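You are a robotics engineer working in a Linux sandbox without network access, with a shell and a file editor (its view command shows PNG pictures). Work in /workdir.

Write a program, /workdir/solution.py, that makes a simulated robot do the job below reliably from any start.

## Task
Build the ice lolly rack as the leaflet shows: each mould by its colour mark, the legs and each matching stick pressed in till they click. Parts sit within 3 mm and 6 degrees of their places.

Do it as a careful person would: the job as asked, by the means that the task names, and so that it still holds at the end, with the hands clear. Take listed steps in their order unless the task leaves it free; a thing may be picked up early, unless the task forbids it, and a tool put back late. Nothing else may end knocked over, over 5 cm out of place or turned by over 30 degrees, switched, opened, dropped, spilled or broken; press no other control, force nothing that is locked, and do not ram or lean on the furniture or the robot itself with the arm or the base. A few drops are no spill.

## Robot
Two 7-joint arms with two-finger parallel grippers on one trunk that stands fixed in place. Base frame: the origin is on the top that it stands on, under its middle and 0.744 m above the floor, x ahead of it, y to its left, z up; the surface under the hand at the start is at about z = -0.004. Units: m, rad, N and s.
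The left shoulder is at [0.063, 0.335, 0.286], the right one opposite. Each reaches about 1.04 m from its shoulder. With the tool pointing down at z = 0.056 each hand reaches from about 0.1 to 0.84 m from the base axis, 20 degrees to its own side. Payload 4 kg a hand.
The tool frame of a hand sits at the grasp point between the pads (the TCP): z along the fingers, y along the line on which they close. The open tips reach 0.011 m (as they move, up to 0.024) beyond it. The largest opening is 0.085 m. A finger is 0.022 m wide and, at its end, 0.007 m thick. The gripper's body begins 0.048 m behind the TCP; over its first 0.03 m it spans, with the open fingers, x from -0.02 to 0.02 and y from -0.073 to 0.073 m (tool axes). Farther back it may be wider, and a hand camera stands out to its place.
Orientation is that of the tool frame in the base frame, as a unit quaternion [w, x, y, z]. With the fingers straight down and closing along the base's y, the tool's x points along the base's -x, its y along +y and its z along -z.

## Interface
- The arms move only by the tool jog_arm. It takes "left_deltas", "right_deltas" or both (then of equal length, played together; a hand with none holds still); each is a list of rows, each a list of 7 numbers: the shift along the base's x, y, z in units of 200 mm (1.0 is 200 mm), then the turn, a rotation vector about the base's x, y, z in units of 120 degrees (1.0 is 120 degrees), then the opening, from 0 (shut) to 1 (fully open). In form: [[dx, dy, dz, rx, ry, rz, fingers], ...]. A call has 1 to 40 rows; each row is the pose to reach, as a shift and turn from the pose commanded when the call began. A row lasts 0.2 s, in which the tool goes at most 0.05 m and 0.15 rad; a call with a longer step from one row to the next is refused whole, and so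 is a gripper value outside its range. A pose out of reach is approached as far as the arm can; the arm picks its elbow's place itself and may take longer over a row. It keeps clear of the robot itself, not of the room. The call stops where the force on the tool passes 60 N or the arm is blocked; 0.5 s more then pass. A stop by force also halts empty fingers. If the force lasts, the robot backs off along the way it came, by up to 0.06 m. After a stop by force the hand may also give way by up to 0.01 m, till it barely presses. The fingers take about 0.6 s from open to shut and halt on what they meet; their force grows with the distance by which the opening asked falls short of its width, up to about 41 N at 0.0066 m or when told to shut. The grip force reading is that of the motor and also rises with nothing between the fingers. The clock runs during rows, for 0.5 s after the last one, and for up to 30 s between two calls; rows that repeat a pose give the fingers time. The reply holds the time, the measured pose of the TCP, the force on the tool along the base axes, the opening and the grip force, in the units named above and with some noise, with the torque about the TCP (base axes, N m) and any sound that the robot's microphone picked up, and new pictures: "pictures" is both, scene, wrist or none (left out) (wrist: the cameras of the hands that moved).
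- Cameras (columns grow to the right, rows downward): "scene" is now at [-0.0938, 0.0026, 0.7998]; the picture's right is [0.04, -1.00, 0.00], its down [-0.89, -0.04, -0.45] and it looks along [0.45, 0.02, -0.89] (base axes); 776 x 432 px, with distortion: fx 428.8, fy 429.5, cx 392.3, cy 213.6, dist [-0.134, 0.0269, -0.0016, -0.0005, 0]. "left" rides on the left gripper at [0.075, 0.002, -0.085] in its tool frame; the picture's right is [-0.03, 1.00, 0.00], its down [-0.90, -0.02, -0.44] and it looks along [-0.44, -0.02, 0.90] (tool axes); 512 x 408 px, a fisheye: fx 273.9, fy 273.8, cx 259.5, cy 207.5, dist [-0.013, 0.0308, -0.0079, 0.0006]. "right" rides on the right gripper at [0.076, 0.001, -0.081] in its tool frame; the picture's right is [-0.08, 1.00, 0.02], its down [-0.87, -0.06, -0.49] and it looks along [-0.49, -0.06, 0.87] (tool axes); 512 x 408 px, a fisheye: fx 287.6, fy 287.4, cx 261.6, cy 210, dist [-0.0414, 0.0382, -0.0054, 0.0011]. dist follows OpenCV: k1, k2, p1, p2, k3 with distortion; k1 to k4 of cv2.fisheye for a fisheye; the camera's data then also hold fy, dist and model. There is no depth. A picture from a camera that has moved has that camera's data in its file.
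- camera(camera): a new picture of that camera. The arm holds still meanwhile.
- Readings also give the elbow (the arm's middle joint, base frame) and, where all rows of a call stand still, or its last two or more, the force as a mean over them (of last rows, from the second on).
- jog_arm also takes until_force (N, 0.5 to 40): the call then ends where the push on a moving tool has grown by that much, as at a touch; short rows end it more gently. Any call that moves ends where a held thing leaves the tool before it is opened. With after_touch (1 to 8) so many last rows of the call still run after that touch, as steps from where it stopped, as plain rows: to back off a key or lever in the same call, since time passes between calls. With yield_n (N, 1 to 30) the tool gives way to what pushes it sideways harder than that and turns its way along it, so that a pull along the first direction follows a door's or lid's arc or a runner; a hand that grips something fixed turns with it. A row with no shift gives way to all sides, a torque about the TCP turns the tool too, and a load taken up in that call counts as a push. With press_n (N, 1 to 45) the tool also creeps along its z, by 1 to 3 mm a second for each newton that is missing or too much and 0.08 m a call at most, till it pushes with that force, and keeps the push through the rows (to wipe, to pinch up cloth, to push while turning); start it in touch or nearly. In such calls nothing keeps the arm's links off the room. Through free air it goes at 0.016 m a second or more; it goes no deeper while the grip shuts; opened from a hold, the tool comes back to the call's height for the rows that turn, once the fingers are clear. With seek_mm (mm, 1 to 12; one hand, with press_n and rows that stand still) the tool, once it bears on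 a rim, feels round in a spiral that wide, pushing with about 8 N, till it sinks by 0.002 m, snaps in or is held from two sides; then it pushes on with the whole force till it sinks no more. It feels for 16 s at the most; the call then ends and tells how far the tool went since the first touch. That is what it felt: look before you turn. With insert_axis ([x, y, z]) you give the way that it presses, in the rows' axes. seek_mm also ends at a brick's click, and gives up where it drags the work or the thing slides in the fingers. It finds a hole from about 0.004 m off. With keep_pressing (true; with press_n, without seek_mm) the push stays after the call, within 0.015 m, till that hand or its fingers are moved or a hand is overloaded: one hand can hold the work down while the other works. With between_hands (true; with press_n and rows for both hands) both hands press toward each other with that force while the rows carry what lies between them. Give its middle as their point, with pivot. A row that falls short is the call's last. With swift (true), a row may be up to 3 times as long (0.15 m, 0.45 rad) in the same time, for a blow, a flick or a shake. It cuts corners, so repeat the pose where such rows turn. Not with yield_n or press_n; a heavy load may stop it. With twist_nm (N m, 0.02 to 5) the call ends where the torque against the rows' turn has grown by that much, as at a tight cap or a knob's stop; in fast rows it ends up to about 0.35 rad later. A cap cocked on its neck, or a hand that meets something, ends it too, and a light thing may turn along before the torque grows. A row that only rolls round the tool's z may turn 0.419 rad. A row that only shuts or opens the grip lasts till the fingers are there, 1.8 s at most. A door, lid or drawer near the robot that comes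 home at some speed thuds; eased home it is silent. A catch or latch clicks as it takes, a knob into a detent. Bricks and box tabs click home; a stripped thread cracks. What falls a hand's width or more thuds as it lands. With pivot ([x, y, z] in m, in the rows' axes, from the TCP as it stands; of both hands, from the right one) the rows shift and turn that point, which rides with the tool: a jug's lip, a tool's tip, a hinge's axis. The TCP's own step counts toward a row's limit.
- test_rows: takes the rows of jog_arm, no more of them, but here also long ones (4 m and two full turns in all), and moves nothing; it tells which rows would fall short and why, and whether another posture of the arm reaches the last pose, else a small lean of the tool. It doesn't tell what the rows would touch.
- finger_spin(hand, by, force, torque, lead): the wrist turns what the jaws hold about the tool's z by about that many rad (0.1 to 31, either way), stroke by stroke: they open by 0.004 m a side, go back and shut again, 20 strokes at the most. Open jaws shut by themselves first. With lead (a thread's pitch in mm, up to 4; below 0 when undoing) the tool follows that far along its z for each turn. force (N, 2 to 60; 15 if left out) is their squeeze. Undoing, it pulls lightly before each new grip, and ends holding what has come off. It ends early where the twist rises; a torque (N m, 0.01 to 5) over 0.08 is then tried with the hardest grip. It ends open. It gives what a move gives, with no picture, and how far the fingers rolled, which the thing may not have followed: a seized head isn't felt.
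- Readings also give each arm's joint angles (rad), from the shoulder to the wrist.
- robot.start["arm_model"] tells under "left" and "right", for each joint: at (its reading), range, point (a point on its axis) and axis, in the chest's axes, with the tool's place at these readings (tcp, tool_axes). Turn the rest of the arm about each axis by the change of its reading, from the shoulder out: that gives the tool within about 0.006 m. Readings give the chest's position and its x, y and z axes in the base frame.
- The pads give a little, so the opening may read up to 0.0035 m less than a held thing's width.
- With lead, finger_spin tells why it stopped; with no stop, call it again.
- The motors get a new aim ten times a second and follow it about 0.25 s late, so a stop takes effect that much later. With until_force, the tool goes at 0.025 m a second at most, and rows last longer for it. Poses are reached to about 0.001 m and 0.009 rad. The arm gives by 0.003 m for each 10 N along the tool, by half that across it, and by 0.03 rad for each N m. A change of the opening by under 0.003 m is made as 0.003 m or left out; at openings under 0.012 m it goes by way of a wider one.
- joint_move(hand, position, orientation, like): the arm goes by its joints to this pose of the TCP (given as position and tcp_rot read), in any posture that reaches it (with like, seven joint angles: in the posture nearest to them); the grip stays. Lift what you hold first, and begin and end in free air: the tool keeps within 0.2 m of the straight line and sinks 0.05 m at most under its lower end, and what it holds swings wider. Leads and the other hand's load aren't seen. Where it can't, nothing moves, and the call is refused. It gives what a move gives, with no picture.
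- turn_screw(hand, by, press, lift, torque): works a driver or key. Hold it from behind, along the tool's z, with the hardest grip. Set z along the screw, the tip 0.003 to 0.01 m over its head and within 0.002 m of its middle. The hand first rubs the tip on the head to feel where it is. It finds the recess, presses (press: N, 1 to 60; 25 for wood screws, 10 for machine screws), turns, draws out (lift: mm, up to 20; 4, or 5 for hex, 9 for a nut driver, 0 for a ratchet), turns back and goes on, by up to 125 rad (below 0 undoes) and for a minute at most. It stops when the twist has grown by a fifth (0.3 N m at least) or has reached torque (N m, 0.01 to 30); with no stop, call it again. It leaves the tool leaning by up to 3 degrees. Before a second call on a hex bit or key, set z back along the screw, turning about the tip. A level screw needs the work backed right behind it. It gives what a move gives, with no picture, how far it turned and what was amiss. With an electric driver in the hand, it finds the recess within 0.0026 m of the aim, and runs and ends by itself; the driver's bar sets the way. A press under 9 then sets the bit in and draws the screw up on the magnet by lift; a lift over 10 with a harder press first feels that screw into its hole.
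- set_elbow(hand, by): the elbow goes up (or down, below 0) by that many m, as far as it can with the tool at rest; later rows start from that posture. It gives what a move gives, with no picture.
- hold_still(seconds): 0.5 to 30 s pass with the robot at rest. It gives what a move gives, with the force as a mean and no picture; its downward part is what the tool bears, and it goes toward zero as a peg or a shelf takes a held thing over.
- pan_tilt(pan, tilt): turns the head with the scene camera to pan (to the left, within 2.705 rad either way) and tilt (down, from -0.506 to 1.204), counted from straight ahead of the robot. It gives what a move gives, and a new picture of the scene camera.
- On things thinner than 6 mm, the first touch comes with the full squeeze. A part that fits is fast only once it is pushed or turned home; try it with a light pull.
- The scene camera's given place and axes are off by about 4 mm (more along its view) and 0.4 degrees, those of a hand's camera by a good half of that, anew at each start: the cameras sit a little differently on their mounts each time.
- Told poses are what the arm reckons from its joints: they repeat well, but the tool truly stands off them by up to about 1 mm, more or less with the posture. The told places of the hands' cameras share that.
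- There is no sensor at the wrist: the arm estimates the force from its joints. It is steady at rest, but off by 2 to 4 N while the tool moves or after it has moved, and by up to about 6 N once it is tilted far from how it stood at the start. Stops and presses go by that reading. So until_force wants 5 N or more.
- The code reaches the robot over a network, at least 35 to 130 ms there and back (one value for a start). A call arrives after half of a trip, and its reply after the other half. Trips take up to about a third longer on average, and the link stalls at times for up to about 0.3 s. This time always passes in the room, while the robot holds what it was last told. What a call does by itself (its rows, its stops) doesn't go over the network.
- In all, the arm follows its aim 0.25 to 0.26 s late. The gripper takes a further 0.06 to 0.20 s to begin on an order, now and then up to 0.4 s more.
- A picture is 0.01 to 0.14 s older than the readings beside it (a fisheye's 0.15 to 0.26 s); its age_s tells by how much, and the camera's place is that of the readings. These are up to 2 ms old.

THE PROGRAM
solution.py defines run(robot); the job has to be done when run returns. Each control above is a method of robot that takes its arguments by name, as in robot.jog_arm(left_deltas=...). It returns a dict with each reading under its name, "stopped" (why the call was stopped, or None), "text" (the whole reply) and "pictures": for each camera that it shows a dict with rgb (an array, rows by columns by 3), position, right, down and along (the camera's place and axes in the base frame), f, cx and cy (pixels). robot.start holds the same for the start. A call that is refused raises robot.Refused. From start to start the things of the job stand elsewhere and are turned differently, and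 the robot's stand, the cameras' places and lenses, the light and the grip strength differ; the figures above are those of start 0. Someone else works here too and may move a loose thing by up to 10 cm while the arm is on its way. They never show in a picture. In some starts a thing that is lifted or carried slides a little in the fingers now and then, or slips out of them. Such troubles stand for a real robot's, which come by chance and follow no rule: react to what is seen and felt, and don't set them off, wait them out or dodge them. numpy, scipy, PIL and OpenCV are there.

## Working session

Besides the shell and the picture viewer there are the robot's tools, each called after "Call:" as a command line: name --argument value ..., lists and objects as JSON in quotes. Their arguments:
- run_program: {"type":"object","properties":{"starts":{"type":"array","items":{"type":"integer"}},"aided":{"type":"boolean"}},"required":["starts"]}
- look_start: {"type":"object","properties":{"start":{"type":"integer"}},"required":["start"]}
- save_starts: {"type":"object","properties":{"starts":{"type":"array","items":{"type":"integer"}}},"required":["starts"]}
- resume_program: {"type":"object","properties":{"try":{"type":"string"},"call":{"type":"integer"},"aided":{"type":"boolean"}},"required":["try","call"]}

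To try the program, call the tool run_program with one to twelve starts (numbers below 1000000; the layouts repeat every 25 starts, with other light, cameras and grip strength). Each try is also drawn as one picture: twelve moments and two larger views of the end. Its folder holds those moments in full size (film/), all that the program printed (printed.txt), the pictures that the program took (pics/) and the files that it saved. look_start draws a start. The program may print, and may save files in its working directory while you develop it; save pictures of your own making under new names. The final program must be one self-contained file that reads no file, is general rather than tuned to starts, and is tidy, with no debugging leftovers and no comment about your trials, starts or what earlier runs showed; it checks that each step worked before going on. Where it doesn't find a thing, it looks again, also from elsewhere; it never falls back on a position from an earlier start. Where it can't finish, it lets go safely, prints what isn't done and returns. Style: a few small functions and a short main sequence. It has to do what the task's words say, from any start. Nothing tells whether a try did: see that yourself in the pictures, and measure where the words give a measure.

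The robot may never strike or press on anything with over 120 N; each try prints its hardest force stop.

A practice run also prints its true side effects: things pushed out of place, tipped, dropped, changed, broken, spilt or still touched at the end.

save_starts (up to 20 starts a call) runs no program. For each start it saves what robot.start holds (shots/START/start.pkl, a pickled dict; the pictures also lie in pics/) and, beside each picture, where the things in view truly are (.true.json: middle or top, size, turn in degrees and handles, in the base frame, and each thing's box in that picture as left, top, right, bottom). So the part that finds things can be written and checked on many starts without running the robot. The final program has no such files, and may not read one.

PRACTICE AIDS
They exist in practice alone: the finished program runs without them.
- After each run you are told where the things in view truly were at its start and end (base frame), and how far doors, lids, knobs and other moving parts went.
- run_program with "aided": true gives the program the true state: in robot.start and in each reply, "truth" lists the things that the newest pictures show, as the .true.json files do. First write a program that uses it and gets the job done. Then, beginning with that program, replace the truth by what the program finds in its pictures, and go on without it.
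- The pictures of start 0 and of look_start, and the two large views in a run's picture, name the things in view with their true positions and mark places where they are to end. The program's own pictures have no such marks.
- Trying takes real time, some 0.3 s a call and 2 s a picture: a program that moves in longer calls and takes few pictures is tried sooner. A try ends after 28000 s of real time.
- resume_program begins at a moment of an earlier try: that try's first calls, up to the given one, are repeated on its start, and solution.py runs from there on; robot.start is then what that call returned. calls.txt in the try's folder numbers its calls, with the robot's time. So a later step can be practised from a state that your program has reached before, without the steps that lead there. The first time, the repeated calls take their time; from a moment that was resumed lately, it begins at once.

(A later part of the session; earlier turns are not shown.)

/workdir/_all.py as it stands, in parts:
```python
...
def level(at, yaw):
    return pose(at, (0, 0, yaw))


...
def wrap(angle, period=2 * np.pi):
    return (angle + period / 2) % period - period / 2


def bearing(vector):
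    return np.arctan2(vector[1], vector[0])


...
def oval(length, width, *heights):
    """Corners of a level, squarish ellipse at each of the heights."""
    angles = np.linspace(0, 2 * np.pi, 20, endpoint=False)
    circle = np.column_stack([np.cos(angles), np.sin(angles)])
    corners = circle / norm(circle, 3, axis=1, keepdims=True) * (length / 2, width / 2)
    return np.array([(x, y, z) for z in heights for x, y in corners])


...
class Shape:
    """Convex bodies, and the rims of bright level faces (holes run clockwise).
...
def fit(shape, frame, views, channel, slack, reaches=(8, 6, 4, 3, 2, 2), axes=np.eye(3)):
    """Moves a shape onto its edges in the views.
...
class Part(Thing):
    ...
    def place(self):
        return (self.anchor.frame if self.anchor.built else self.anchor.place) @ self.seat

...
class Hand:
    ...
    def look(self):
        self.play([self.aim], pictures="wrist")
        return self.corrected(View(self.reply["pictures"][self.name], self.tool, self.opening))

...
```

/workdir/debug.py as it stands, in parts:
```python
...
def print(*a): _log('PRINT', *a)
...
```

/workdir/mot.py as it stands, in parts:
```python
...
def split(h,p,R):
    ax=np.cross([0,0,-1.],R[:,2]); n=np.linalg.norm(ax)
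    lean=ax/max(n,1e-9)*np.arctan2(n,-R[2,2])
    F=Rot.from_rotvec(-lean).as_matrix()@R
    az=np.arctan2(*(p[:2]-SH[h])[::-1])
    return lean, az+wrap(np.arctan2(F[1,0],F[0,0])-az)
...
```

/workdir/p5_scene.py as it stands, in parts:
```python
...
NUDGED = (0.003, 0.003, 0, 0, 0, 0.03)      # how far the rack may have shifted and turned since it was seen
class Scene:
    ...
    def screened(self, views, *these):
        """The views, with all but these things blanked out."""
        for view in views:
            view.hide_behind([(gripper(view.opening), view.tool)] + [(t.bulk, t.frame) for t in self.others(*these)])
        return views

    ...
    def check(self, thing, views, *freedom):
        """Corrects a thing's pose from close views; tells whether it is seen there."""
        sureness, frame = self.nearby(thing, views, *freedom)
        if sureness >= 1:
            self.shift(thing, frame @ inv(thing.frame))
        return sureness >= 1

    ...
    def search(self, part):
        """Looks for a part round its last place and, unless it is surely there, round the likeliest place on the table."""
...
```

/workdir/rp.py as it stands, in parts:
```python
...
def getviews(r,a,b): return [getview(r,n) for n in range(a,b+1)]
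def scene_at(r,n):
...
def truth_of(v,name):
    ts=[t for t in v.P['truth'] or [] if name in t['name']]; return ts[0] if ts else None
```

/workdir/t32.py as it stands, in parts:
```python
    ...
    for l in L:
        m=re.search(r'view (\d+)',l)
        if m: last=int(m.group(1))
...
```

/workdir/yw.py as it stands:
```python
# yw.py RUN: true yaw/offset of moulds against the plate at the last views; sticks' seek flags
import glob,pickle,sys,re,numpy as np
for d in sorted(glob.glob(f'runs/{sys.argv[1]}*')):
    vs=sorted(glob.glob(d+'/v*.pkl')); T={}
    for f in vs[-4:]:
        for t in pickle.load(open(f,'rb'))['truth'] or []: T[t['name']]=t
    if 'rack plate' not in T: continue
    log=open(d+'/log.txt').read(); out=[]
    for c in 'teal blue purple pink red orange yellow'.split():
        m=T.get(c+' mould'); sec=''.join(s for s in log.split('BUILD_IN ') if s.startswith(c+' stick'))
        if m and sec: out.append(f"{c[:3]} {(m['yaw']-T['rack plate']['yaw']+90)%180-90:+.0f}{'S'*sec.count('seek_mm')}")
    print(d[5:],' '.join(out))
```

Call:
run_program --starts '[900,901,902,903,904,905,906,907,908,909,910,911]' --aided true

```text
start 900: the program ran to its end; ended at 2172 s after 1046 calls; force stops 0; side effects: none; picture: runs/036_start900/film.png
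truly, at the start (base frame, m): rack plate middle [0.238, -0.272, 0.025], turned -77.0 degrees; red mould middle [0.574, -0.317, 0.05], turned -77.0 degrees; orange mould middle [0.43, -0.391, 0.055], turned -86.0 degrees; yellow mould middle [0.533, -0.517, 0.05], turned -34.0 degrees; green mould middle [0.423, -0.328, 0.055], turned 97.0 degrees; teal mould middle [0.463, -0.529, 0.05], turned -60.0 degrees; blue mould middle [0.587, -0.429, 0.05], turned -173.0 degrees; purple mould middle [0.415, -0.264, 0.055], turned 97.0 degrees; pink mould middle [0.498, -0.254, 0.055], turned 85.0 degrees; rack leg middle [0.25, 0.257, 0.054], turned 26.0 degrees; rack leg middle [0.244, 0.188, 0.054], turned 96.0 degrees; red stick middle [0.365, 0.201, 0.066], turned -66.0 degrees; orange stick middle [0.467, 0.065, 0.011], turned -29.0 degrees; yellow stick middle [0.458, 0.343, 0.022], turned -168.0 degrees; green stick middle [0.448, 0.211, 0.066], turned -78.0 degrees; teal stick middle [0.358, 0.264, 0.066], turned 97.0 degrees
truly, at the end (base frame, m): rack plate middle [0.346, -0.076, 0.111], turned -83.0 degrees; red mould middle [0.298, 0.003, 0.069], turned -83.0 degrees; orange mould middle [0.304, -0.053, 0.069], turned -83.0 degrees; yellow mould middle [0.312, -0.108, 0.069], turned -83.0 degrees; green mould middle [0.319, -0.163, 0.069], turned 97.0 degrees; teal mould middle [0.375, 0.012, 0.069], turned -83.0 degrees; blue mould middle [0.382, -0.043, 0.069], turned -83.0 degrees; purple mould middle [0.389, -0.099, 0.069], turned 98.0 degrees; pink mould middle [0.394, -0.154, 0.069], turned 98.0 degrees; rack leg middle [0.331, 0.044, 0.056], turned 97.0 degrees; rack leg middle [0.36, -0.198, 0.056], turned 97.0 degrees; red stick middle [0.299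, 0.003, 0.112], turned -83.0 degrees; orange stick middle [0.305, -0.052, 0.112], turned 97.0 degrees; yellow stick middle [0.312, -0.108, 0.112], turned 97.0 degrees; green stick middle [0.319, -0.163, 0.112], turned -84.0 degrees; teal stick middle [0.375, 0.012, 0.112], turned 97.0 degrees

start 901: the program ran to its end; ended at 2075 s after 1011 calls; force stops 0; side effects: none; picture: runs/036_start901/film.png
truly, at the start (base frame, m): rack plate middle [0.174, -0.115, 0.021], turned -103.0 degrees; red mould middle [0.384, -0.215, 0.05], turned -97.0 degrees; orange mould middle [0.456, -0.103, 0.05], turned -90.0 degrees; yellow mould middle [0.444, -0.347, 0.045], turned -114.0 degrees; green mould middle [0.456, -0.159, 0.05], turned 103.0 degrees; teal mould middle [0.354, -0.345, 0.045], turned -129.0 degrees; blue mould middle [0.383, -0.103, 0.05], turned 89.0 degrees; purple mould middle [0.456, -0.215, 0.05], turned -90.0 degrees; pink mould middle [0.383, -0.159, 0.05], turned 90.0 degrees; rack leg middle [0.256, 0.489, 0.049], turned 88.0 degrees; rack leg middle [0.257, 0.416, 0.049], turned -176.0 degrees; red stick middle [0.432, 0.339, 0.059], turned 92.0 degrees; orange stick middle [0.363, 0.399, 0.059], turned -88.0 degrees; yellow stick middle [0.403, 0.584, 0.016], turned -175.0 degrees; green stick middle [0.366, 0.455, 0.059], turned 106.0 degrees; teal stick middle [0.435, 0.395, 0.059], turned -90.0 degrees
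truly, at the end (base frame, m): rack plate middle [0.356, 0.114, 0.099], turned -58.0 degrees; red mould middle [0.289, 0.158, 0.062], turned -57.0 degrees; orange mould middle [0.314, 0.117, 0.062], turned -58.0 degrees; yellow mould middle [0.34, 0.075, 0.062], turned -59.0 degrees; green mould middle [0.366, 0.035, 0.062], turned 122.0 degrees; teal mould middle [0.345, 0.193, 0.062], turned -59.0 degrees; blue mould middle [0.371, 0.151, 0.062], turned 122.0 degrees; purple mould middle [0.397, 0.11, 0.062], turned -56.0 degrees; pink mould middle [0.423, 0.068, 0.062], turned 122.0 degrees; rack leg middle [0.299, 0.204, 0.05], turned 122.0 degrees; rack leg middle [0.412, 0.023, 0.05], turned 122.0 degrees; red stick middle [0.289, 0.159, 0.099], turned 123.0 degrees; orange stick middle [0.315, 0.117, 0.1], turned -58.0 degrees; yellow stick middle [0.34, 0.076, 0.101], turned 121.0 degrees; green stick middle [0.366, 0.035, 0.099], turned 122.0 degrees; teal stick middle [0.346, 0.193, 0.1], turned -58.0 degrees

start 902: the program ran to its end; ended at 1622 s after 829 calls; force stops 0; side effects: none; picture: runs/036_start902/film.png
truly, at the start (base frame, m): rack plate middle [0.233, -0.516, 0.019], turned -114.0 degrees; red mould middle [0.405, -0.468, 0.043], turned 89.0 degrees; orange mould middle [0.474, -0.408, 0.043], turned 89.0 degrees; yellow mould middle [0.493, -0.589, 0.038], turned 22.0 degrees; green mould middle [0.409, -0.524, 0.043], turned 83.0 degrees; teal mould middle [0.398, -0.357, 0.043], turned 94.0 degrees; blue mould middle [0.567, -0.441, 0.038], turned 73.0 degrees; purple mould middle [0.47, -0.352, 0.043], turned -86.0 degrees; pink mould middle [0.402, -0.413, 0.043], turned -82.0 degrees; rack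 leg middle [0.298, 0.194, 0.043], turned 91.0 degrees; rack leg middle [0.309, 0.124, 0.043], turned -178.0 degrees; red stick middle [0.475, 0.075, 0.052], turned -108.0 degrees; orange stick middle [0.402, 0.13, 0.052], turned -101.0 degrees; yellow stick middle [0.433, 0.327, 0.009], turned -21.0 degrees; green stick middle [0.403, 0.074, 0.052], turned -85.0 degrees; teal stick middle [0.402, 0.185, 0.052], turned -83.0 degrees
truly, at the end (base frame, m): rack plate middle [0.36, -0.137, 0.092], turned -89.0 degrees; red mould middle [0.326, -0.064, 0.055], turned 91.0 degrees; orange mould middle [0.327, -0.113, 0.055], turned 91.0 degrees; yellow mould middle [0.326, -0.162, 0.055], turned 91.0 degrees; green mould middle [0.328, -0.21, 0.055], turned 91.0 degrees; teal mould middle [0.393, -0.063, 0.055], turned 91.0 degrees; blue mould middle [0.393, -0.112, 0.055], turned 93.0 degrees; purple mould middle [0.394, -0.16, 0.055], turned -89.0 degrees; pink mould middle [0.396, -0.209, 0.055], turned -89.0 degrees; rack leg middle [0.358, -0.031, 0.044], turned 92.0 degrees; rack leg middle [0.362, -0.243, 0.044], turned -89.0 degrees; red stick middle [0.327, -0.064, 0.093], turned -89.0 degrees; orange stick middle [0.328, -0.113, 0.093], turned -89.0 degrees; yellow stick middle [0.327, -0.162, 0.093], turned 92.0 degrees; green stick middle [0.328, -0.21, 0.093], turned -89.0 degrees; teal stick middle [0.394, -0.063, 0.093], turned -89.0 degrees

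start 903: the program ran to its end; ended at 2156 s after 1013 calls; force stops 0; side effects: none; picture: runs/036_start903/film.png
truly, at the start (base frame, m): rack plate middle [0.188, -0.076, 0.024], turned -74.0 degrees; red mould middle [0.37, -0.145, 0.05], turned -86.0 degrees; orange mould middle [0.376, -0.086, 0.05], turned 94.0 degrees; yellow mould middle [0.448, -0.344, 0.045], turned 23.0 degrees; green mould middle [0.448, -0.153, 0.05], turned 96.0 degrees; teal mould middle [0.354, -0.325, 0.045], turned -95.0 degrees; blue mould middle [0.453, -0.093, 0.05], turned 85.0 degrees; purple mould middle [0.365, -0.205, 0.05], turned -83.0 degrees; pink mould middle [0.442, -0.212, 0.05], turned 75.0 degrees; rack leg middle [0.329, 0.462, 0.05], turned 92.0 degrees; rack leg middle [0.311, 0.397, 0.05], turned -94.0 degrees; red stick middle [0.423, 0.399, 0.06], turned -82.0 degrees; orange stick middle [0.452, 0.297, 0.06], turned -66.0 degrees; yellow stick middle [0.481, 0.597, 0.014], turned 136.0 degrees; green stick middle [0.427, 0.458, 0.06], turned -100.0 degrees; teal stick middle [0.5, 0.394, 0.06], turned -76.0 degrees
truly, at the end (base frame, m): rack plate middle [0.375, 0.135, 0.102], turned -88.0 degrees; red mould middle [0.337, 0.213, 0.063], turned -86.0 degrees; orange mould middle [0.338, 0.161, 0.063], turned 92.0 degrees; yellow mould middle [0.341, 0.107, 0.063], turned 92.0 degrees; green mould middle [0.343, 0.057, 0.063], turned 92.0 degrees; teal mould middle [0.409, 0.214, 0.063], turned -88.0 degrees; blue mould middle [0.411, 0.162, 0.063], turned 92.0 degrees; purple mould middle [0.411, 0.111, 0.063], turned -87.0 degrees; pink mould middle [0.415, 0.058, 0.063], turned 96.0 degrees; rack leg middle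 [0.37, 0.249, 0.051], turned 92.0 degrees; rack leg middle [0.379, 0.021, 0.051], turned -88.0 degrees; red stick middle [0.337, 0.213, 0.103], turned -86.0 degrees; orange stick middle [0.339, 0.161, 0.103], turned -88.0 degrees; yellow stick middle [0.341, 0.107, 0.103], turned 92.0 degrees; green stick middle [0.343, 0.057, 0.103], turned -88.0 degrees; teal stick middle [0.409, 0.214, 0.103], turned -87.0 degrees

start 904: the program ran to its end; ended at 1852 s after 945 calls; force stops 0; side effects: none; picture: runs/036_start904/film.png
truly, at the start (base frame, m): rack plate middle [0.292, -0.517, 0.024], turned 37.0 degrees; red mould middle [0.303, -0.25, 0.049], turned 169.0 degrees; orange mould middle [0.359, -0.333, 0.049], turned -177.0 degrees; yellow mould middle [0.483, -0.51, 0.044], turned -20.0 degrees; green mould middle [0.237, -0.326, 0.049], turned 176.0 degrees; teal mould middle [0.242, -0.247, 0.049], turned 4.0 degrees; blue mould middle [0.491, -0.397, 0.044], turned -169.0 degrees; purple mould middle [0.298, -0.329, 0.049], turned 176.0 degrees; pink mould middle [0.335, -0.445, 0.049], turned -159.0 degrees; rack leg middle [0.269, 0.293, 0.049], turned 83.0 degrees; rack leg middle [0.269, 0.22, 0.049], turned 5.0 degrees; red stick middle [0.454, 0.29, 0.059], turned -110.0 degrees; orange stick middle [0.445, 0.063, 0.012], turned 7.0 degrees; yellow stick middle [0.458, 0.35, 0.059], turned 103.0 degrees; green stick middle [0.375, 0.295, 0.059], turned -74.0 degrees; teal stick middle [0.451, 0.229, 0.059], turned 106.0 degrees
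truly, at the end (base frame, m): rack plate middle [0.314, -0.05, 0.102], turned -94.0 degrees; red mould middle [0.283, 0.032, 0.063], turned 87.0 degrees; orange mould middle [0.28, -0.022, 0.063], turned -94.0 degrees; yellow mould middle [0.277, -0.074, 0.063], turned 87.0 degrees; green mould middle [0.272, -0.127, 0.063], turned 86.0 degrees; teal mould middle [0.355, 0.027, 0.063], turned -94.0 degrees; blue mould middle [0.352, -0.026, 0.063], turned -94.0 degrees; purple mould middle [0.348, -0.078, 0.063], turned 86.0 degrees; pink mould middle [0.345, -0.132, 0.063], turned 88.0 degrees; rack leg middle [0.32, 0.065, 0.05], turned 86.0 degrees; rack leg middle [0.306, -0.167, 0.05], turned 86.0 degrees; red stick middle [0.284, 0.032, 0.103], turned -94.0 degrees; orange stick middle [0.28, -0.022, 0.103], turned 86.0 degrees; yellow stick middle [0.277, -0.074, 0.103], turned 87.0 degrees; green stick middle [0.272, -0.127, 0.103], turned -94.0 degrees; teal stick middle [0.355, 0.027, 0.103], turned 86.0 degrees

start 905: the program ran to its end; ended at 2220 s after 1026 calls; force stops 0; side effects: none; picture: runs/036_start905/film.png
truly, at the start (base frame, m): rack plate middle [0.192, -0.499, 0.023], turned -90.0 degrees; red mould middle [0.375, -0.578, 0.05], turned -108.0 degrees; orange mould middle [0.459, -0.586, 0.05], turned -95.0 degrees; yellow mould middle [0.381, -0.514, 0.05], turned -95.0 degrees; green mould middle [0.393, -0.386, 0.05], turned -86.0 degrees; teal mould middle [0.471, -0.458, 0.05], turned 85.0 degrees; blue mould middle [0.465, -0.522, 0.05], turned -106.0 degrees; purple mould middle [0.387, -0.45, 0.05], turned 85.0 degrees; pink mould middle [0.481, -0.211, 0.045], turned -42.0 degrees; rack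 leg middle [0.305, 0.17, 0.05], turned -159.0 degrees; rack leg middle [0.295, 0.106, 0.05], turned 87.0 degrees; red stick middle [0.419, 0.174, 0.061], turned 78.0 degrees; orange stick middle [0.467, -0.043, 0.01], turned -161.0 degrees; yellow stick middle [0.506, 0.234, 0.061], turned 87.0 degrees; green stick middle [0.415, 0.11, 0.061], turned 68.0 degrees; teal stick middle [0.499, 0.105, 0.061], turned 103.0 degrees
truly, at the end (base frame, m): rack plate middle [0.347, -0.159, 0.106], turned -93.0 degrees; red mould middle [0.313, -0.074, 0.064], turned -93.0 degrees; orange mould middle [0.311, -0.128, 0.064], turned -93.0 degrees; yellow mould middle [0.307, -0.184, 0.064], turned -93.0 degrees; green mould middle [0.304, -0.24, 0.064], turned -94.0 degrees; teal mould middle [0.39, -0.077, 0.064], turned 87.0 degrees; blue mould middle [0.387, -0.133, 0.064], turned -93.0 degrees; purple mould middle [0.383, -0.189, 0.064], turned 87.0 degrees; pink mould middle [0.38, -0.245, 0.064], turned -93.0 degrees; rack leg middle [0.354, -0.037, 0.051], turned -93.0 degrees; rack leg middle [0.34, -0.282, 0.051], turned 87.0 degrees; red stick middle [0.313, -0.074, 0.108], turned 87.0 degrees; orange stick middle [0.312, -0.128, 0.108], turned 87.0 degrees; yellow stick middle [0.307, -0.184, 0.107], turned 86.0 degrees; green stick middle [0.305, -0.24, 0.108], turned 87.0 degrees; teal stick middle [0.391, -0.077, 0.107], turned 87.0 degrees

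start 906: the program ran to its end; ended at 1933 s after 956 calls; force stops 0; side effects: none; picture: runs/036_start906/film.png
truly, at the start (base frame, m): rack plate middle [0.203, -0.152, 0.022], turned 5.0 degrees; red mould middle [0.472, -0.206, 0.051], turned 95.0 degrees; orange mould middle [0.395, -0.276, 0.051], turned 95.0 degrees; yellow mould middle [0.39, -0.213, 0.051], turned 89.0 degrees; green mould middle [0.385, -0.15, 0.051], turned 95.0 degrees; teal mould middle [0.4, -0.34, 0.051], turned -97.0 degrees; blue mould middle [0.477, -0.27, 0.051], turned -77.0 degrees; purple mould middle [0.482, -0.333, 0.051], turned -85.0 degrees; pink mould middle [0.476, -0.059, 0.046], turned 59.0 degrees; rack leg middle [0.235, 0.443, 0.051], turned 88.0 degrees; rack leg middle [0.24, 0.367, 0.051], turned -8.0 degrees; red stick middle [0.351, 0.366, 0.062], turned -92.0 degrees; orange stick middle [0.408, 0.201, 0.009], turned -119.0 degrees; yellow stick middle [0.43, 0.732, 0.013], turned 86.0 degrees; green stick middle [0.329, 0.54, 0.063], turned 48.0 degrees; teal stick middle [0.434, 0.364, 0.062], turned -107.0 degrees
truly, at the end (base frame, m): rack plate middle [0.338, 0.067, 0.107], turned -177.0 degrees; red mould middle [0.418, 0.111, 0.065], turned -177.0 degrees; orange mould middle [0.363, 0.106, 0.065], turned -176.0 degrees; yellow mould middle [0.308, 0.103, 0.065], turned -176.0 degrees; green mould middle [0.254, 0.101, 0.065], turned -177.0 degrees; teal mould middle [0.423, 0.034, 0.065], turned 3.0 degrees; blue mould middle [0.367, 0.03, 0.065], turned 3.0 degrees; purple mould middle [0.312, 0.027, 0.065], turned 4.0 degrees; pink mould middle [0.257, 0.024, 0.065], turned -174.0 degrees; rack leg middle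 [0.459, 0.073, 0.052], turned 3.0 degrees; rack leg middle [0.217, 0.06, 0.052], turned -177.0 degrees; red stick middle [0.418, 0.11, 0.108], turned -177.0 degrees; orange stick middle [0.363, 0.106, 0.108], turned -176.0 degrees; yellow stick middle [0.308, 0.103, 0.108], turned 4.0 degrees; green stick middle [0.254, 0.101, 0.108], turned 3.0 degrees; teal stick middle [0.423, 0.033, 0.109], turned -177.0 degrees

start 907: the program ran to its end; ended at 1937 s after 970 calls; force stops 0; side effects: none; picture: runs/036_start907/film.png
truly, at the start (base frame, m): rack plate middle [0.231, -0.16, 0.025], turned 45.0 degrees; red mould middle [0.603, -0.174, 0.045], turned 108.0 degrees; orange mould middle [0.496, -0.093, 0.05], turned -85.0 degrees; yellow mould middle [0.575, -0.228, 0.045], turned -82.0 degrees; green mould middle [0.428, -0.154, 0.05], turned 95.0 degrees; teal mould middle [0.395, -0.344, 0.045], turned -76.0 degrees; blue mould middle [0.424, -0.099, 0.05], turned -87.0 degrees; purple mould middle [0.504, -0.204, 0.05], turned -85.0 degrees; pink mould middle [0.433, -0.209, 0.05], turned -85.0 degrees; rack leg middle [0.27, 0.455, 0.049], turned 137.0 degrees; rack leg middle [0.271, 0.399, 0.049], turned 108.0 degrees; red stick middle [0.378, 0.399, 0.059], turned -99.0 degrees; orange stick middle [0.484, 0.27, 0.016], turned -41.0 degrees; yellow stick middle [0.514, 0.545, 0.016], turned -98.0 degrees; green stick middle [0.373, 0.453, 0.059], turned 95.0 degrees; teal stick middle [0.369, 0.508, 0.059], turned 76.0 degrees
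truly, at the end (base frame, m): rack plate middle [0.352, 0.118, 0.098], turned -86.0 degrees; red mould middle [0.312, 0.188, 0.062], turned 95.0 degrees; orange mould middle [0.316, 0.139, 0.062], turned -85.0 degrees; yellow mould middle [0.319, 0.091, 0.062], turned -85.0 degrees; green mould middle [0.323, 0.044, 0.062], turned 94.0 degrees; teal mould middle [0.378, 0.193, 0.062], turned -85.0 degrees; blue mould middle [0.382, 0.145, 0.062], turned -86.0 degrees; purple mould middle [0.386, 0.096, 0.062], turned -85.0 degrees; pink mould middle [0.389, 0.049, 0.062], turned -85.0 degrees; rack leg middle [0.344, 0.223, 0.051], turned 94.0 degrees; rack leg middle [0.36, 0.013, 0.051], turned 94.0 degrees; red stick middle [0.312, 0.188, 0.099], turned -85.0 degrees; orange stick middle [0.316, 0.139, 0.099], turned 95.0 degrees; yellow stick middle [0.32, 0.091, 0.099], turned 96.0 degrees; green stick middle [0.323, 0.044, 0.099], turned 95.0 degrees; teal stick middle [0.379, 0.193, 0.099], turned 95.0 degrees

start 908: the program ran to its end; ended at 1811 s after 901 calls; force stops 0; side effects: none; picture: runs/036_start908/film.png
truly, at the start (base frame, m): rack plate middle [0.185, -0.135, 0.027], turned 6.0 degrees; red mould middle [0.48, -0.158, 0.054], turned -91.0 degrees; orange mould middle [0.398, -0.159, 0.054], turned -97.0 degrees; yellow mould middle [0.482, -0.283, 0.054], turned 91.0 degrees; green mould middle [0.397, -0.097, 0.054], turned -89.0 degrees; teal mould middle [0.401, -0.285, 0.054], turned 91.0 degrees; blue mould middle [0.547, -0.177, 0.049], turned -87.0 degrees; purple mould middle [0.399, -0.222, 0.054], turned 86.0 degrees; pink mould middle [0.483, 0.021, 0.049], turned 123.0 degrees; rack leg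 middle [0.261, 0.468, 0.054], turned -2.0 degrees; rack leg middle [0.263, 0.364, 0.054], turned -130.0 degrees; red stick middle [0.372, 0.449, 0.065], turned 111.0 degrees; orange stick middle [0.426, 0.284, 0.065], turned 111.0 degrees; yellow stick middle [0.415, 0.596, 0.016], turned 158.0 degrees; green stick middle [0.375, 0.386, 0.065], turned -70.0 degrees; teal stick middle [0.512, 0.402, 0.016], turned -3.0 degrees
truly, at the end (base frame, m): rack plate middle [0.348, 0.099, 0.109], turned -89.0 degrees; red mould middle [0.309, 0.18, 0.068], turned -88.0 degrees; orange mould middle [0.31, 0.125, 0.068], turned -89.0 degrees; yellow mould middle [0.311, 0.07, 0.068], turned 91.0 degrees; green mould middle [0.313, 0.016, 0.068], turned -88.0 degrees; teal mould middle [0.384, 0.181, 0.068], turned 91.0 degrees; blue mould middle [0.386, 0.127, 0.068], turned -89.0 degrees; purple mould middle [0.387, 0.073, 0.068], turned 91.0 degrees; pink mould middle [0.388, 0.018, 0.068], turned 91.0 degrees; rack leg middle [0.344, 0.219, 0.055], turned -89.0 degrees; rack leg middle [0.35, -0.021, 0.055], turned -89.0 degrees; red stick middle [0.31, 0.18, 0.11], turned 92.0 degrees; orange stick middle [0.311, 0.125, 0.11], turned 92.0 degrees; yellow stick middle [0.311, 0.07, 0.11], turned 92.0 degrees; green stick middle [0.313, 0.016, 0.11], turned -88.0 degrees; teal stick middle [0.384, 0.181, 0.11], turned 91.0 degrees

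start 909: the program ran to its end; ended at 2125 s after 1045 calls; force stops 0; side effects: none; picture: runs/036_start909/film.png
truly, at the start (base frame, m): rack plate middle [0.179, -0.053, 0.023], turned 106.0 degrees; red mould middle [0.406, -0.133, 0.054], turned 95.0 degrees; orange mould middle [0.488, -0.127, 0.054], turned 90.0 degrees; yellow mould middle [0.401, -0.071, 0.054], turned -85.0 degrees; green mould middle [0.498, -0.252, 0.054], turned -85.0 degrees; teal mould middle [0.419, -0.343, 0.049], turned -102.0 degrees; blue mould middle [0.411, -0.196, 0.054], turned -85.0 degrees; purple mould middle [0.482, -0.064, 0.054], turned -98.0 degrees; pink mould middle [0.493, -0.189, 0.054], turned 95.0 degrees; rack leg middle [0.216, 0.434, 0.054], turned 92.0 degrees; rack leg middle [0.234, 0.387, 0.054], turned 94.0 degrees; red stick middle [0.355, 0.392, 0.065], turned 90.0 degrees; orange stick middle [0.428, 0.254, 0.018], turned -130.0 degrees; yellow stick middle [0.511, 0.673, 0.016], turned 152.0 degrees; green stick middle [0.35, 0.454, 0.065], turned 95.0 degrees; teal stick middle [0.436, 0.398, 0.065], turned -102.0 degrees
truly, at the end (base frame, m): rack plate middle [0.326, 0.115, 0.109], turned -85.0 degrees; red mould middle [0.282, 0.194, 0.068], turned 95.0 degrees; orange mould middle [0.286, 0.139, 0.068], turned 95.0 degrees; yellow mould middle [0.291, 0.086, 0.068], turned -85.0 degrees; green mould middle [0.296, 0.031, 0.068], turned -85.0 degrees; teal mould middle [0.358, 0.201, 0.068], turned -86.0 degrees; blue mould middle [0.362, 0.146, 0.068], turned -85.0 degrees; purple mould middle [0.366, 0.092, 0.068], turned -85.0 degrees; pink mould middle [0.372, 0.038, 0.068], turned 95.0 degrees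; rack leg middle [0.316, 0.234, 0.055], turned 95.0 degrees; rack leg middle [0.336, -0.005, 0.055], turned 95.0 degrees; red stick middle [0.283, 0.194, 0.11], turned 95.0 degrees; orange stick middle [0.287, 0.139, 0.11], turned 96.0 degrees; yellow stick middle [0.292, 0.086, 0.11], turned 95.0 degrees; green stick middle [0.297, 0.031, 0.11], turned 95.0 degrees; teal stick middle [0.358, 0.201, 0.11], turned -86.0 degrees

start 910: the program ran to its end; ended at 1626 s after 817 calls; force stops 0; side effects: none; picture: runs/036_start910/film.png
truly, at the start (base frame, m): rack plate middle [0.198, -0.52, 0.019], turned 3.0 degrees; red mould middle [0.489, -0.399, 0.047], turned 105.0 degrees; orange mould middle [0.496, -0.516, 0.047], turned -82.0 degrees; yellow mould middle [0.47, -0.641, 0.042], turned -79.0 degrees; green mould middle [0.413, -0.403, 0.047], turned -76.0 degrees; teal mould middle [0.422, -0.579, 0.047], turned 90.0 degrees; blue mould middle [0.492, -0.458, 0.047], turned -89.0 degrees; purple mould middle [0.416, -0.462, 0.047], turned 101.0 degrees; pink mould middle [0.419, -0.521, 0.047], turned 93.0 degrees; rack leg middle [0.275, 0.164, 0.046], turned 12.0 degrees; rack leg middle [0.301, 0.073, 0.046], turned 169.0 degrees; red stick middle [0.478, 0.027, 0.057], turned 93.0 degrees; orange stick middle [0.399, 0.082, 0.057], turned -105.0 degrees; yellow stick middle [0.469, 0.203, 0.057], turned -105.0 degrees; green stick middle [0.472, 0.145, 0.057], turned -106.0 degrees; teal stick middle [0.475, 0.086, 0.057], turned -73.0 degrees
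truly, at the end (base frame, m): rack plate middle [0.363, -0.197, 0.098], turned -87.0 degrees; red mould middle [0.324, -0.121, 0.06], turned 93.0 degrees; orange mould middle [0.327, -0.172, 0.06], turned -87.0 degrees; yellow mould middle [0.33, -0.223, 0.06], turned -87.0 degrees; green mould middle [0.331, -0.275, 0.06], turned -87.0 degrees; teal mould middle [0.395, -0.117, 0.06], turned 93.0 degrees; blue mould middle [0.396, -0.169, 0.06], turned -87.0 degrees; purple mould middle [0.4, -0.22, 0.06], turned 93.0 degrees; pink mould middle [0.402, -0.272, 0.06], turned 95.0 degrees; rack leg middle [0.357, -0.084, 0.048], turned 93.0 degrees; rack leg middle [0.368, -0.308, 0.048], turned -87.0 degrees; red stick middle [0.324, -0.121, 0.099], turned 93.0 degrees; orange stick middle [0.328, -0.172, 0.099], turned -87.0 degrees; yellow stick middle [0.33, -0.223, 0.099], turned -87.0 degrees; green stick middle [0.332, -0.275, 0.1], turned 93.0 degrees; teal stick middle [0.395, -0.117, 0.099], turned -87.0 degrees

start 911: the program ran to its end; ended at 1633 s after 790 calls; force stops 0; side effects: none; picture: runs/036_start911/film.png
truly, at the start (base frame, m): rack plate middle [0.185, -0.173, 0.023], turned -93.0 degrees; red mould middle [0.368, -0.077, 0.047], turned -95.0 degrees; orange mould middle [0.357, -0.191, 0.047], turned 85.0 degrees; yellow mould middle [0.442, -0.084, 0.047], turned -95.0 degrees; green mould middle [0.363, -0.134, 0.047], turned 85.0 degrees; teal mould middle [0.357, -0.344, 0.042], turned -117.0 degrees; blue mould middle [0.432, -0.198, 0.047], turned -105.0 degrees; purple mould middle [0.427, -0.255, 0.047], turned -89.0 degrees; pink mould middle [0.437, -0.141, 0.047], turned -95.0 degrees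; rack leg middle [0.3, 0.479, 0.046], turned 79.0 degrees; rack leg middle [0.289, 0.417, 0.046], turned -35.0 degrees; red stick middle [0.402, 0.449, 0.057], turned 79.0 degrees; orange stick middle [0.434, 0.287, 0.057], turned 92.0 degrees; yellow stick middle [0.474, 0.677, 0.012], turned 174.0 degrees; green stick middle [0.391, 0.392, 0.057], turned -110.0 degrees; teal stick middle [0.465, 0.378, 0.057], turned -111.0 degrees
truly, at the end (base frame, m): rack plate middle [0.328, 0.123, 0.097], turned -94.0 degrees; red mould middle [0.298, 0.201, 0.06], turned -94.0 degrees; orange mould middle [0.296, 0.151, 0.06], turned 86.0 degrees; yellow mould middle [0.292, 0.101, 0.06], turned -94.0 degrees; green mould middle [0.289, 0.051, 0.06], turned 86.0 degrees; teal mould middle [0.368, 0.196, 0.06], turned -94.0 degrees; blue mould middle [0.365, 0.146, 0.06], turned -94.0 degrees; purple mould middle [0.361, 0.097, 0.06], turned -94.0 degrees; pink mould middle [0.357, 0.047, 0.06], turned -94.0 degrees; rack leg middle [0.335, 0.232, 0.048], turned 86.0 degrees; rack leg middle [0.321, 0.013, 0.048], turned -94.0 degrees; red stick middle [0.299, 0.201, 0.098], turned 87.0 degrees; orange stick middle [0.296, 0.151, 0.098], turned 87.0 degrees; yellow stick middle [0.291, 0.101, 0.098], turned -93.0 degrees; green stick middle [0.29, 0.051, 0.098], turned -94.0 degrees; teal stick middle [0.368, 0.196, 0.098], turned -93.0 degrees
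```

```bash
cd /workdir; grep -c snap runs/036_*/log.txt; python ev.py 036; python yw.py 036; for d in runs/036_*; do echo $d $(grep "fit square_up" $d/log.txt | sed -E 's/.*square_up (\w+) stick sup ([0-9.]+) seen [0-9]+ moved \[.*\] \[ *[-0-9.]+ +[-0-9.]+ +([-0-9.]+) *\].*/\1:\2:\3/' | tr '\n' ' '); done
```

```text
runs/036_start900/log.txt:10
runs/036_start901/log.txt:10
runs/036_start902/log.txt:10
runs/036_start903/log.txt:10
runs/036_start904/log.txt:10
runs/036_start905/log.txt:10
runs/036_start906/log.txt:10
runs/036_start907/log.txt:10
runs/036_start908/log.txt:10
runs/036_start909/log.txt:10
runs/036_start910/log.txt:10
runs/036_start911/log.txt:10
036_start900 137:r6s=6 SNAP 178:l59c=60 LAY 220:l6s=6 SNAP 257:l61c=60 LAY RACK 317:r6s=6 .. 579:l11s=11 SNAP 607:l15p=15 610:caught 626:l15p=4 LAY 676:l3p=4 HO 695:r11s=11 SNAP 733:l11s=11 SNAP 763:l15p=15 HO 784:r11s=11 SNAP 820:l11s=11 SNAP 849:l14p=15 HO 869:r11s=11 SNAP 909:l15c=15 LAY 950:l15p=15 HO 970:r11s=11 SNAP 1008:l11s=11 SNAP RACK
036_start901 137:l5s=6 SNAP 175:l5s=6 SNAP 212:l50c=46 LAY RACK 271:r5s=6 272:slip 273:arm RACK 322:r5s=6 .. 581:l9s=10 SNAP 610:l13p=13 HO 632:r9s=10 656:nohome 672:r9s=10 SNAP 694:l51c=51 LAY 737:l13p=13 HO 759:r9s=10 SNAP 800:l13p=13 HO 820:r9s=10 .. 885:l9s=10 SNAP 912:l13p=13 HO 935:r9s=10 SNAP 976:l9s=10 SNAP RACK
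036_start902 132:l5s=6 SNAP 172:l5s=6 .. 485:l9s=10 SNAP 513:l13p=13 HO 533:r9s=10 SNAP 570:l13p=13 HO 590:r9s=10 .. 685:l9s=10 SNAP 714:l13p=13 HO 734:r9s=10 .. 809:r9s=10 812:turned RACK
036_start903 138:l6s=6 SNAP 176:l6s=6 .. 490:l10s=10 SNAP 519:l21c=24 LAY 561:l14p=14 HO 582:r10s=10 SNAP 623:l10s=10 SNAP 653:l14p=14 HO 675:r10s=10 .. 741:l10s=10 SNAP 771:l21c=24 LAY 811:l14p=14 HO 833:r10s=11 .. 908:l10s=10 911:turned RACK 939:r10s=10 942:turned RACK 967:l10s=11 970:turned RACK 991:l10s=11 994:turned RACK
036_start904 134:l6s=6 SNAP 171:l6s=6 SNAP 209:r26s=26 LAY 256:l14p=14 LAY RACK 315:r6s=6 .. 701:l10s=10 SNAP 730:l14p=14 HO 750:r10s=10 .. 859:r10s=11 862:turned RACK 888:l10s=11 891:turned RACK 921:l10s=11 924:turned RACK
036_start905 135:l6s=6 SNAP 171:l6s=6 SNAP 210:l21c=15 LAY RACK 269:r6s=6 .. 532:l11s=11 SNAP 560:l23c=26 LAY 602:l15p=15 HO 622:r11s=11 SNAP 660:l60c=60 LAY 701:l15p=15 HO 722:r11s=11 SNAP 759:way(l23c) 774:l60c=60 LAY 817:l15p=15 HO 838:r11s=12 SNAP 875:l11s=11 SNAP 903:l3p=4 HO 923:r11s=11 .. 990:l11s=11 SNAP RACK
036_start906 140:l6s=6 SNAP 183:l6s=6 SNAP 220:l14p=14 LAY RACK 283:r6s=6 .. 579:l11s=11 SNAP 609:l77c=76 LAY 649:l15p=14 HO 669:r11s=11 .. 738:l11s=11 SNAP 770:l15p=15 HO 791:r11s=11 SNAP 830:l15p=15 HO 852:r11s=11 .. 931:r11s=11 934:turned RACK
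036_start907 137:l5s=6 SNAP 175:l5s=6 SNAP 213:l7c=3 LAY RACK 272:l5s=6 283:noin RACK 339:r24s=22 .. 598:l9s=10 SNAP 626:l13c=13 LAY 666:l13p=13 HO 689:r9s=10 SNAP 727:l13p=13 HO 747:r9s=10 SNAP 785:l9s=10 SNAP 814:l13p=13 HO 833:r9s=10 SNAP 874:l13p=13 HO 895:r9s=10 SNAP 935:l9s=10 SNAP RACK
036_start908 136:l6s=6 SNAP 174:l6s=6 .. 458:r27s=27 487:l58c=58 LAY 531:l14p=14 HO 553:r10s=11 .. 623:l10s=11 SNAP 653:l14p=14 HO 674:r10s=11 .. 739:l10s=11 SNAP 770:l56c=56 LAY 811:l14p=14 HO 831:r10s=11 SNAP 869:l10s=11 SNAP RACK
036_start909 138:l6s=6 139:slip 170:l6s=6 SNAP 210:l6s=6 SNAP 255:r14c=14 LAY 300:l15c=4 LAY RACK 363:l6s=6 .. 624:l10s=11 SNAP 652:way(l23c) 667:l23c=25 LAY 707:l14p=14 HO 729:r10s=11 SNAP 771:l10s=11 SNAP 800:l14p=14 HO 819:r10s=11 SNAP 857:l10s=11 SNAP 887:l3p=4 HO 908:r10s=11 SNAP 949:l14p=14 HO 971:r10s=11 SNAP 1010:l10s=11 SNAP RACK
036_start910 133:l5s=6 SNAP 174:l5s=6 .. 545:l10s=10 SNAP 575:l14p=14 HO 595:r10s=10 .. 721:l10s=10 722:slip 755:l10s=10 SNAP RACK 797:r10s=10 800:turned RACK
036_start911 137:l5s=6 SNAP 175:l5s=6 .. 490:l10s=10 SNAP 519:l13p=13 HO 540:r10s=10 .. 670:l10s=10 SNAP 699:l13p=13 HO 720:r10s=10 SNAP 758:l10s=10 SNAP RACK
036_start900 tea +0 blu +0 pur +1 pin +1 red +0 ora +0 yel +0
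036_start901 tea -1S blu +0S pur +2 pin +0 red +1 ora +0 yel -1
036_start902 tea +0 blu +2 pur +0 pin +0 red +0 ora +0 yel +0
036_start903 tea +0 blu +0 pur +1S pin +4 red +2 ora +0 yel +0
036_start904 tea +0 blu +0 pur +0 pin +2 red +1 ora +0 yel +1
036_start905 tea +0 blu +0 pur +0 pin +0 red +0S ora +0S yel +0
036_start906 tea +0 blu +0 pur +1 pin +3 red +0 ora +1 yel +1
036_start907 tea +1 blu +0 pur +1 pin +1 red +1 ora +1 yel +1
036_start908 tea +0 blu +0 pur +0 pin +0 red +1 ora +0 yel +0
036_start909 tea -1S blu +0 pur +0 pin +0 red +0 ora +0 yel +0
036_start910 tea +0 blu +0 pur +0 pin +2 red +0 ora +0 yel +0
036_start911 tea +0 blu +0S pur +0 pin +0 red +0 ora +0 yel +0
runs/036_start900 teal:0.57:0.2 blue:0.38:-2.4 purple:0.35:-2.4 pink:0.45:-0.1 red:0.37:-0.3 orange:0.33:-1.5 yellow:0.32:1.6 green:0.43:1.3
runs/036_start901 teal:0.35:-0.5 blue:0.41:0.1 purple:0.51:2.3 pink:0.52:0.6 red:0.36:-0.4 orange:0.37:-0.1 yellow:0.49:-1.1 green:0.49:2.1
runs/036_start902 teal:0.51:0.8 blue:0.43:-2.8 purple:0.44:-1.8 pink:0.47:-1. red:0.57:-0.5 orange:0.48:1.1 yellow:0.46:1. green:0.48:1.8 teal:0.52:-0.6 blue:0.46:-1.5 purple:0.47:-0.1 pink:0.42:-0.5 red:0.56:-1.3 orange:0.44:1.2 yellow:0.42:-0.2 green:0.47:-0.8
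runs/036_start903 teal:0.43:2.1 blue:0.35:-0.3 purple:0.51:-0.3 pink:0.56:0.4 red:0.50:-3.7 orange:0.44:0.4 yellow:0.47:-2.2 green:0.62:0.4 teal:0.41:-3.5 blue:0.36:1. purple:0.45:-0. pink:0.42:-1.3 red:0.43:4.2 orange:0.39:0.7 yellow:0.50:1.1 green:0.56:0.4 teal:0.40:-0.5 blue:0.35:-0.3 purple:0.40:-0.3 pink:0.44:-0.7 red:0.38:-4.1 orange:0.39:-0.8 yellow:0.45:-1.5 green:0.55:1.3 teal:0.35:4.1 blue:0.35:1.3 purple:0.54:1.6 pink:0.49:-2.6 red:0.35:0.8 orange:0.38:1.3 yellow:0.45:1.3 green:0.56:0.2 teal:0.40:-3.3 blue:0.34:-1.3 purple:0.42:-0.9 pink:0.46:1.9 red:0.42:1.6 orange:0.39:-1.1 yellow:0.51:0.2 green:0.62:-0.6
runs/036_start904 teal:0.52:4.1 blue:0.53:-1.4 purple:0.59:-1.9 pink:0.54:-4.7 red:0.52:-1.6 orange:0.41:-2. yellow:0.51:1.6 green:0.58:0.9 teal:0.39:-8.9 blue:0.47:0.1 purple:0.64:0.7 pink:0.62:1.7 red:0.50:-0.8 orange:0.46:-1.3 yellow:0.50:-1.2 green:0.60:0.6 teal:0.37:7.5 blue:0.49:-0.2 purple:0.62:0. pink:0.55:-2.2 red:0.51:1. orange:0.46:0.4 yellow:0.49:1.5 green:0.58:-0.5 teal:0.63:-2.2 blue:0.46:0.3 purple:0.53:-0.3 pink:0.49:1.6 red:0.65:0.7 orange:0.44:3.2 yellow:0.47:-0.2 green:0.50:-1.1
runs/036_start905 teal:0.61:0.6 blue:0.55:-0.5 purple:0.52:-1.6 pink:0.39:-1. red:0.56:-0.8 orange:0.44:2.4 yellow:0.51:0.6 green:0.48:0.4
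runs/036_start906 teal:0.76:0.3 blue:0.53:1.4 purple:0.37:2.2 pink:0.33:-3.2 red:0.46:0.5 orange:0.48:-0.2 yellow:0.36:1.2 green:0.38:2.5 teal:0.59:1.4 blue:0.39:-3.1 purple:0.34:-2.8 pink:0.53:1.5 red:0.41:-1.6 orange:0.48:0.3 yellow:0.35:0.2 green:0.47:-1.6
runs/036_start907 teal:0.58:0.6 blue:0.59:1.1 purple:0.57:-0.2 pink:0.57:-0.2 red:0.61:-2.6 orange:0.58:-0.5 yellow:0.50:-1.5 green:0.66:-1.6
runs/036_start908 teal:0.43:0. blue:0.42:2.6 purple:0.51:-0.5 pink:0.62:-1.9 red:0.45:-3.2 orange:0.40:0.3 yellow:0.44:-1.6 green:0.62:-1.1
runs/036_start909 teal:0.56:-2.3 blue:0.51:-0. purple:0.56:-0. pink:0.66:-0.3 red:0.51:-1.4 orange:0.47:0.2 yellow:0.49:-0.1 green:0.68:-0.6
runs/036_start910 teal:0.60:-0.3 blue:0.45:-1.4 purple:0.37:-0.6 pink:0.35:-7.8 red:0.56:0.3 orange:0.47:1.3 yellow:0.35:1.3 green:0.46:7.3 teal:0.50:0.7 blue:0.44:1. purple:0.37:-1.7 pink:0.36:1.3 red:0.57:-1. orange:0.45:0.5 yellow:0.33:-1.5 green:0.46:-3.6
runs/036_start911 teal:0.54:0.5 blue:0.54:1.6 purple:0.55:0.7 pink:0.66:0.8 red:0.54:-0.4 orange:0.54:-0.3 yellow:0.50:-0.1 green:0.69:-0.3
```

```bash
cd /workdir; cat > t59.py <<'P'
from rp import *
import re
E={}
for r in sorted(glob.glob('runs/036_*')):
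    r=r[5:]; log=open('runs/'+r+'/log.txt').read().split('\n'); ns=[]; last=None
    for l in log:
        m=re.search(r' view (\d+)',l)
        if m: last=int(m[1])
        if 'fit square_up teal' in l: ns.append(last)
    for n in ns:
        sc=scene_at(r,n); vs=getviews(r,n-2,n)
        sc.check(sc.plate,vs,NUDGED)
        both=[oval(22,10.4,3,43),oval(56,32,0,3),oval(48,26,-18,0),oval(54,32,-21,-18)]
        shapes={'all':Shape(sc.size,both)}
        out=[]
        for st in sc.sticks:
            t=next(filter(None,(truth_of(v,st.name.replace('stick','mould')) for v in vs)),None)
            if not t: continue
            for key,shape in shapes.items():
                for sl,slack in (('a',(0.002,0.002,0.001,0,0,0.15,0)),('b',(0.001,0.001,0.0005,0,0,0.15,0))):
                  for off in (0,0.12):
                    m=fit(shape,st.anchor.place@level((0,0,0),off),sc.screened(vs,st,st.anchor),st.look.channel,slack,(6,4,3,2,2,2)); e=wrap(np.degrees(bearing(m.frame[:,0]))-t['yaw'],90)
                    E.setdefault((key,sl,off),[]).append(e)
                    if sl=='a' and off==0: out.append(f"{m.support:.2f}:{e:+.1f}")
        print(r,n,*out)
for k,e in E.items(): print(k,np.mean(e).round(2),np.std(e).round(2),np.abs(e).max().round(1))
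P
python t59.py
```

```text
036_start900 115 0.66:-0.3 0.61:-0.7 0.55:-1.5 0.66:-1.5 0.66:-2.1 0.49:+4.6 0.67:+2.2 0.65:+1.2
036_start901 113 0.56:-0.8 0.65:-0.5 0.66:-0.3 0.70:+1.2 0.73:-0.5 0.57:-1.1 0.64:+1.5 0.70:+2.3
036_start902 92 0.73:-0.4 0.65:-1.8 0.54:-2.6 0.51:+0.7 0.77:-0.4 0.58:+0.6 0.64:+2.3 0.66:+1.9
036_start902 95 0.71:-1.5 0.66:-0.8 0.61:-2.0 0.46:+0.4 0.76:-1.1 0.62:+1.7 0.58:+2.3 0.65:+1.5
036_start903 102 0.65:-0.4 0.58:+2.2 0.65:+0.8 0.70:+0.6 0.53:+0.0 0.56:-1.2 0.61:-0.8 0.70:+0.8
036_start903 105 0.59:+1.6 0.53:+3.3 0.53:+2.0 0.59:-0.1 0.60:-2.3 0.62:-1.4 0.58:+0.3 0.73:-0.7
036_start903 108 0.64:-0.8 0.56:+2.7 0.57:+1.5 0.67:-0.9 0.52:+0.9 0.58:-0.6 0.60:-1.6 0.68:+0.8
036_start903 111 0.52:-0.2 0.49:+1.4 0.58:-1.1 0.56:+0.7 0.63:-0.1 0.48:-1.5 0.52:-0.1 0.71:+3.8
036_start903 114 0.61:-0.2 0.55:+2.7 0.56:+1.3 0.66:-1.1 0.48:-0.7 0.59:-0.7 0.60:+0.0 0.73:-0.2
036_start904 100 0.73:-1.4 0.67:-1.2 0.68:-1.2 0.63:+0.8 0.78:-2.3 0.56:+0.8 0.63:+2.1 0.71:+0.7
036_start904 103 0.69:-1.2 0.59:-1.6 0.69:-0.8 0.67:+0.3 0.67:-2.3 0.61:-1.3 0.62:+2.9 0.69:+2.4
036_start904 106 0.68:-0.6 0.62:-1.9 0.73:-0.4 0.58:-0.2 0.70:-1.7 0.62:-2.4 0.65:+3.4 0.69:+1.7
036_start904 109 0.77:+0.8 0.65:-0.7 0.60:-1.4 0.71:+0.4 0.80:-0.1 0.62:+1.1 0.62:+1.9 0.71:+1.1
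036_start905 115 0.77:-0.8 0.70:-0.2 0.62:-0.8 0.59:-0.6 0.74:-0.3 0.62:+2.5 0.54:-0.1 0.71:+1.9
036_start906 102 0.81:-0.5 0.61:-0.6 0.58:-0.9 0.52:+1.3 0.71:-0.3 0.67:+0.0 0.53:+1.5 0.60:+1.8
036_start906 105 0.76:-1.1 0.64:-1.2 0.55:+0.2 0.67:+0.3 0.72:-1.0 0.65:-1.1 0.61:+0.2 0.68:-0.0
036_start907 107 0.74:-0.5 0.65:+1.4 0.65:-0.5 0.75:+0.5 0.64:-0.6 0.65:-0.4 0.55:-0.1 0.74:-0.1
036_start908 102 0.71:-0.5 0.62:+0.7 0.63:+0.8 0.67:-0.8 0.73:-1.1 0.64:-0.9 0.66:-0.1 0.78:+0.6
036_start909 115 0.72:-0.2 0.62:+0.5 0.69:+0.2 0.74:-0.4 0.73:-0.3 0.67:+0.4 0.69:+0.5 0.76:+0.1
036_start910 95 0.73:-0.1 0.66:-1.0 0.64:-0.5 0.55:+0.0 0.73:+0.3 0.59:+1.5 0.61:+1.2 0.66:+3.2
036_start910 98 0.78:+1.0 0.68:-0.5 0.64:-0.6 0.61:+1.3 0.70:+0.2 0.59:+0.9 0.70:+0.5 0.65:+2.1
036_start911 91 0.72:+0.2 0.59:+1.6 0.69:+0.1 0.66:+0.6 0.70:+0.5 0.66:+0.4 0.64:-0.0 0.69:+0.5
('all', 'a', 0) 0.14 1.31 4.6
('all', 'a', 0.12) 0.32 1.33 4.5
('all', 'b', 0) 0.13 1.16 3.7
('all', 'b', 0.12) 0.28 1.17 3.8
```

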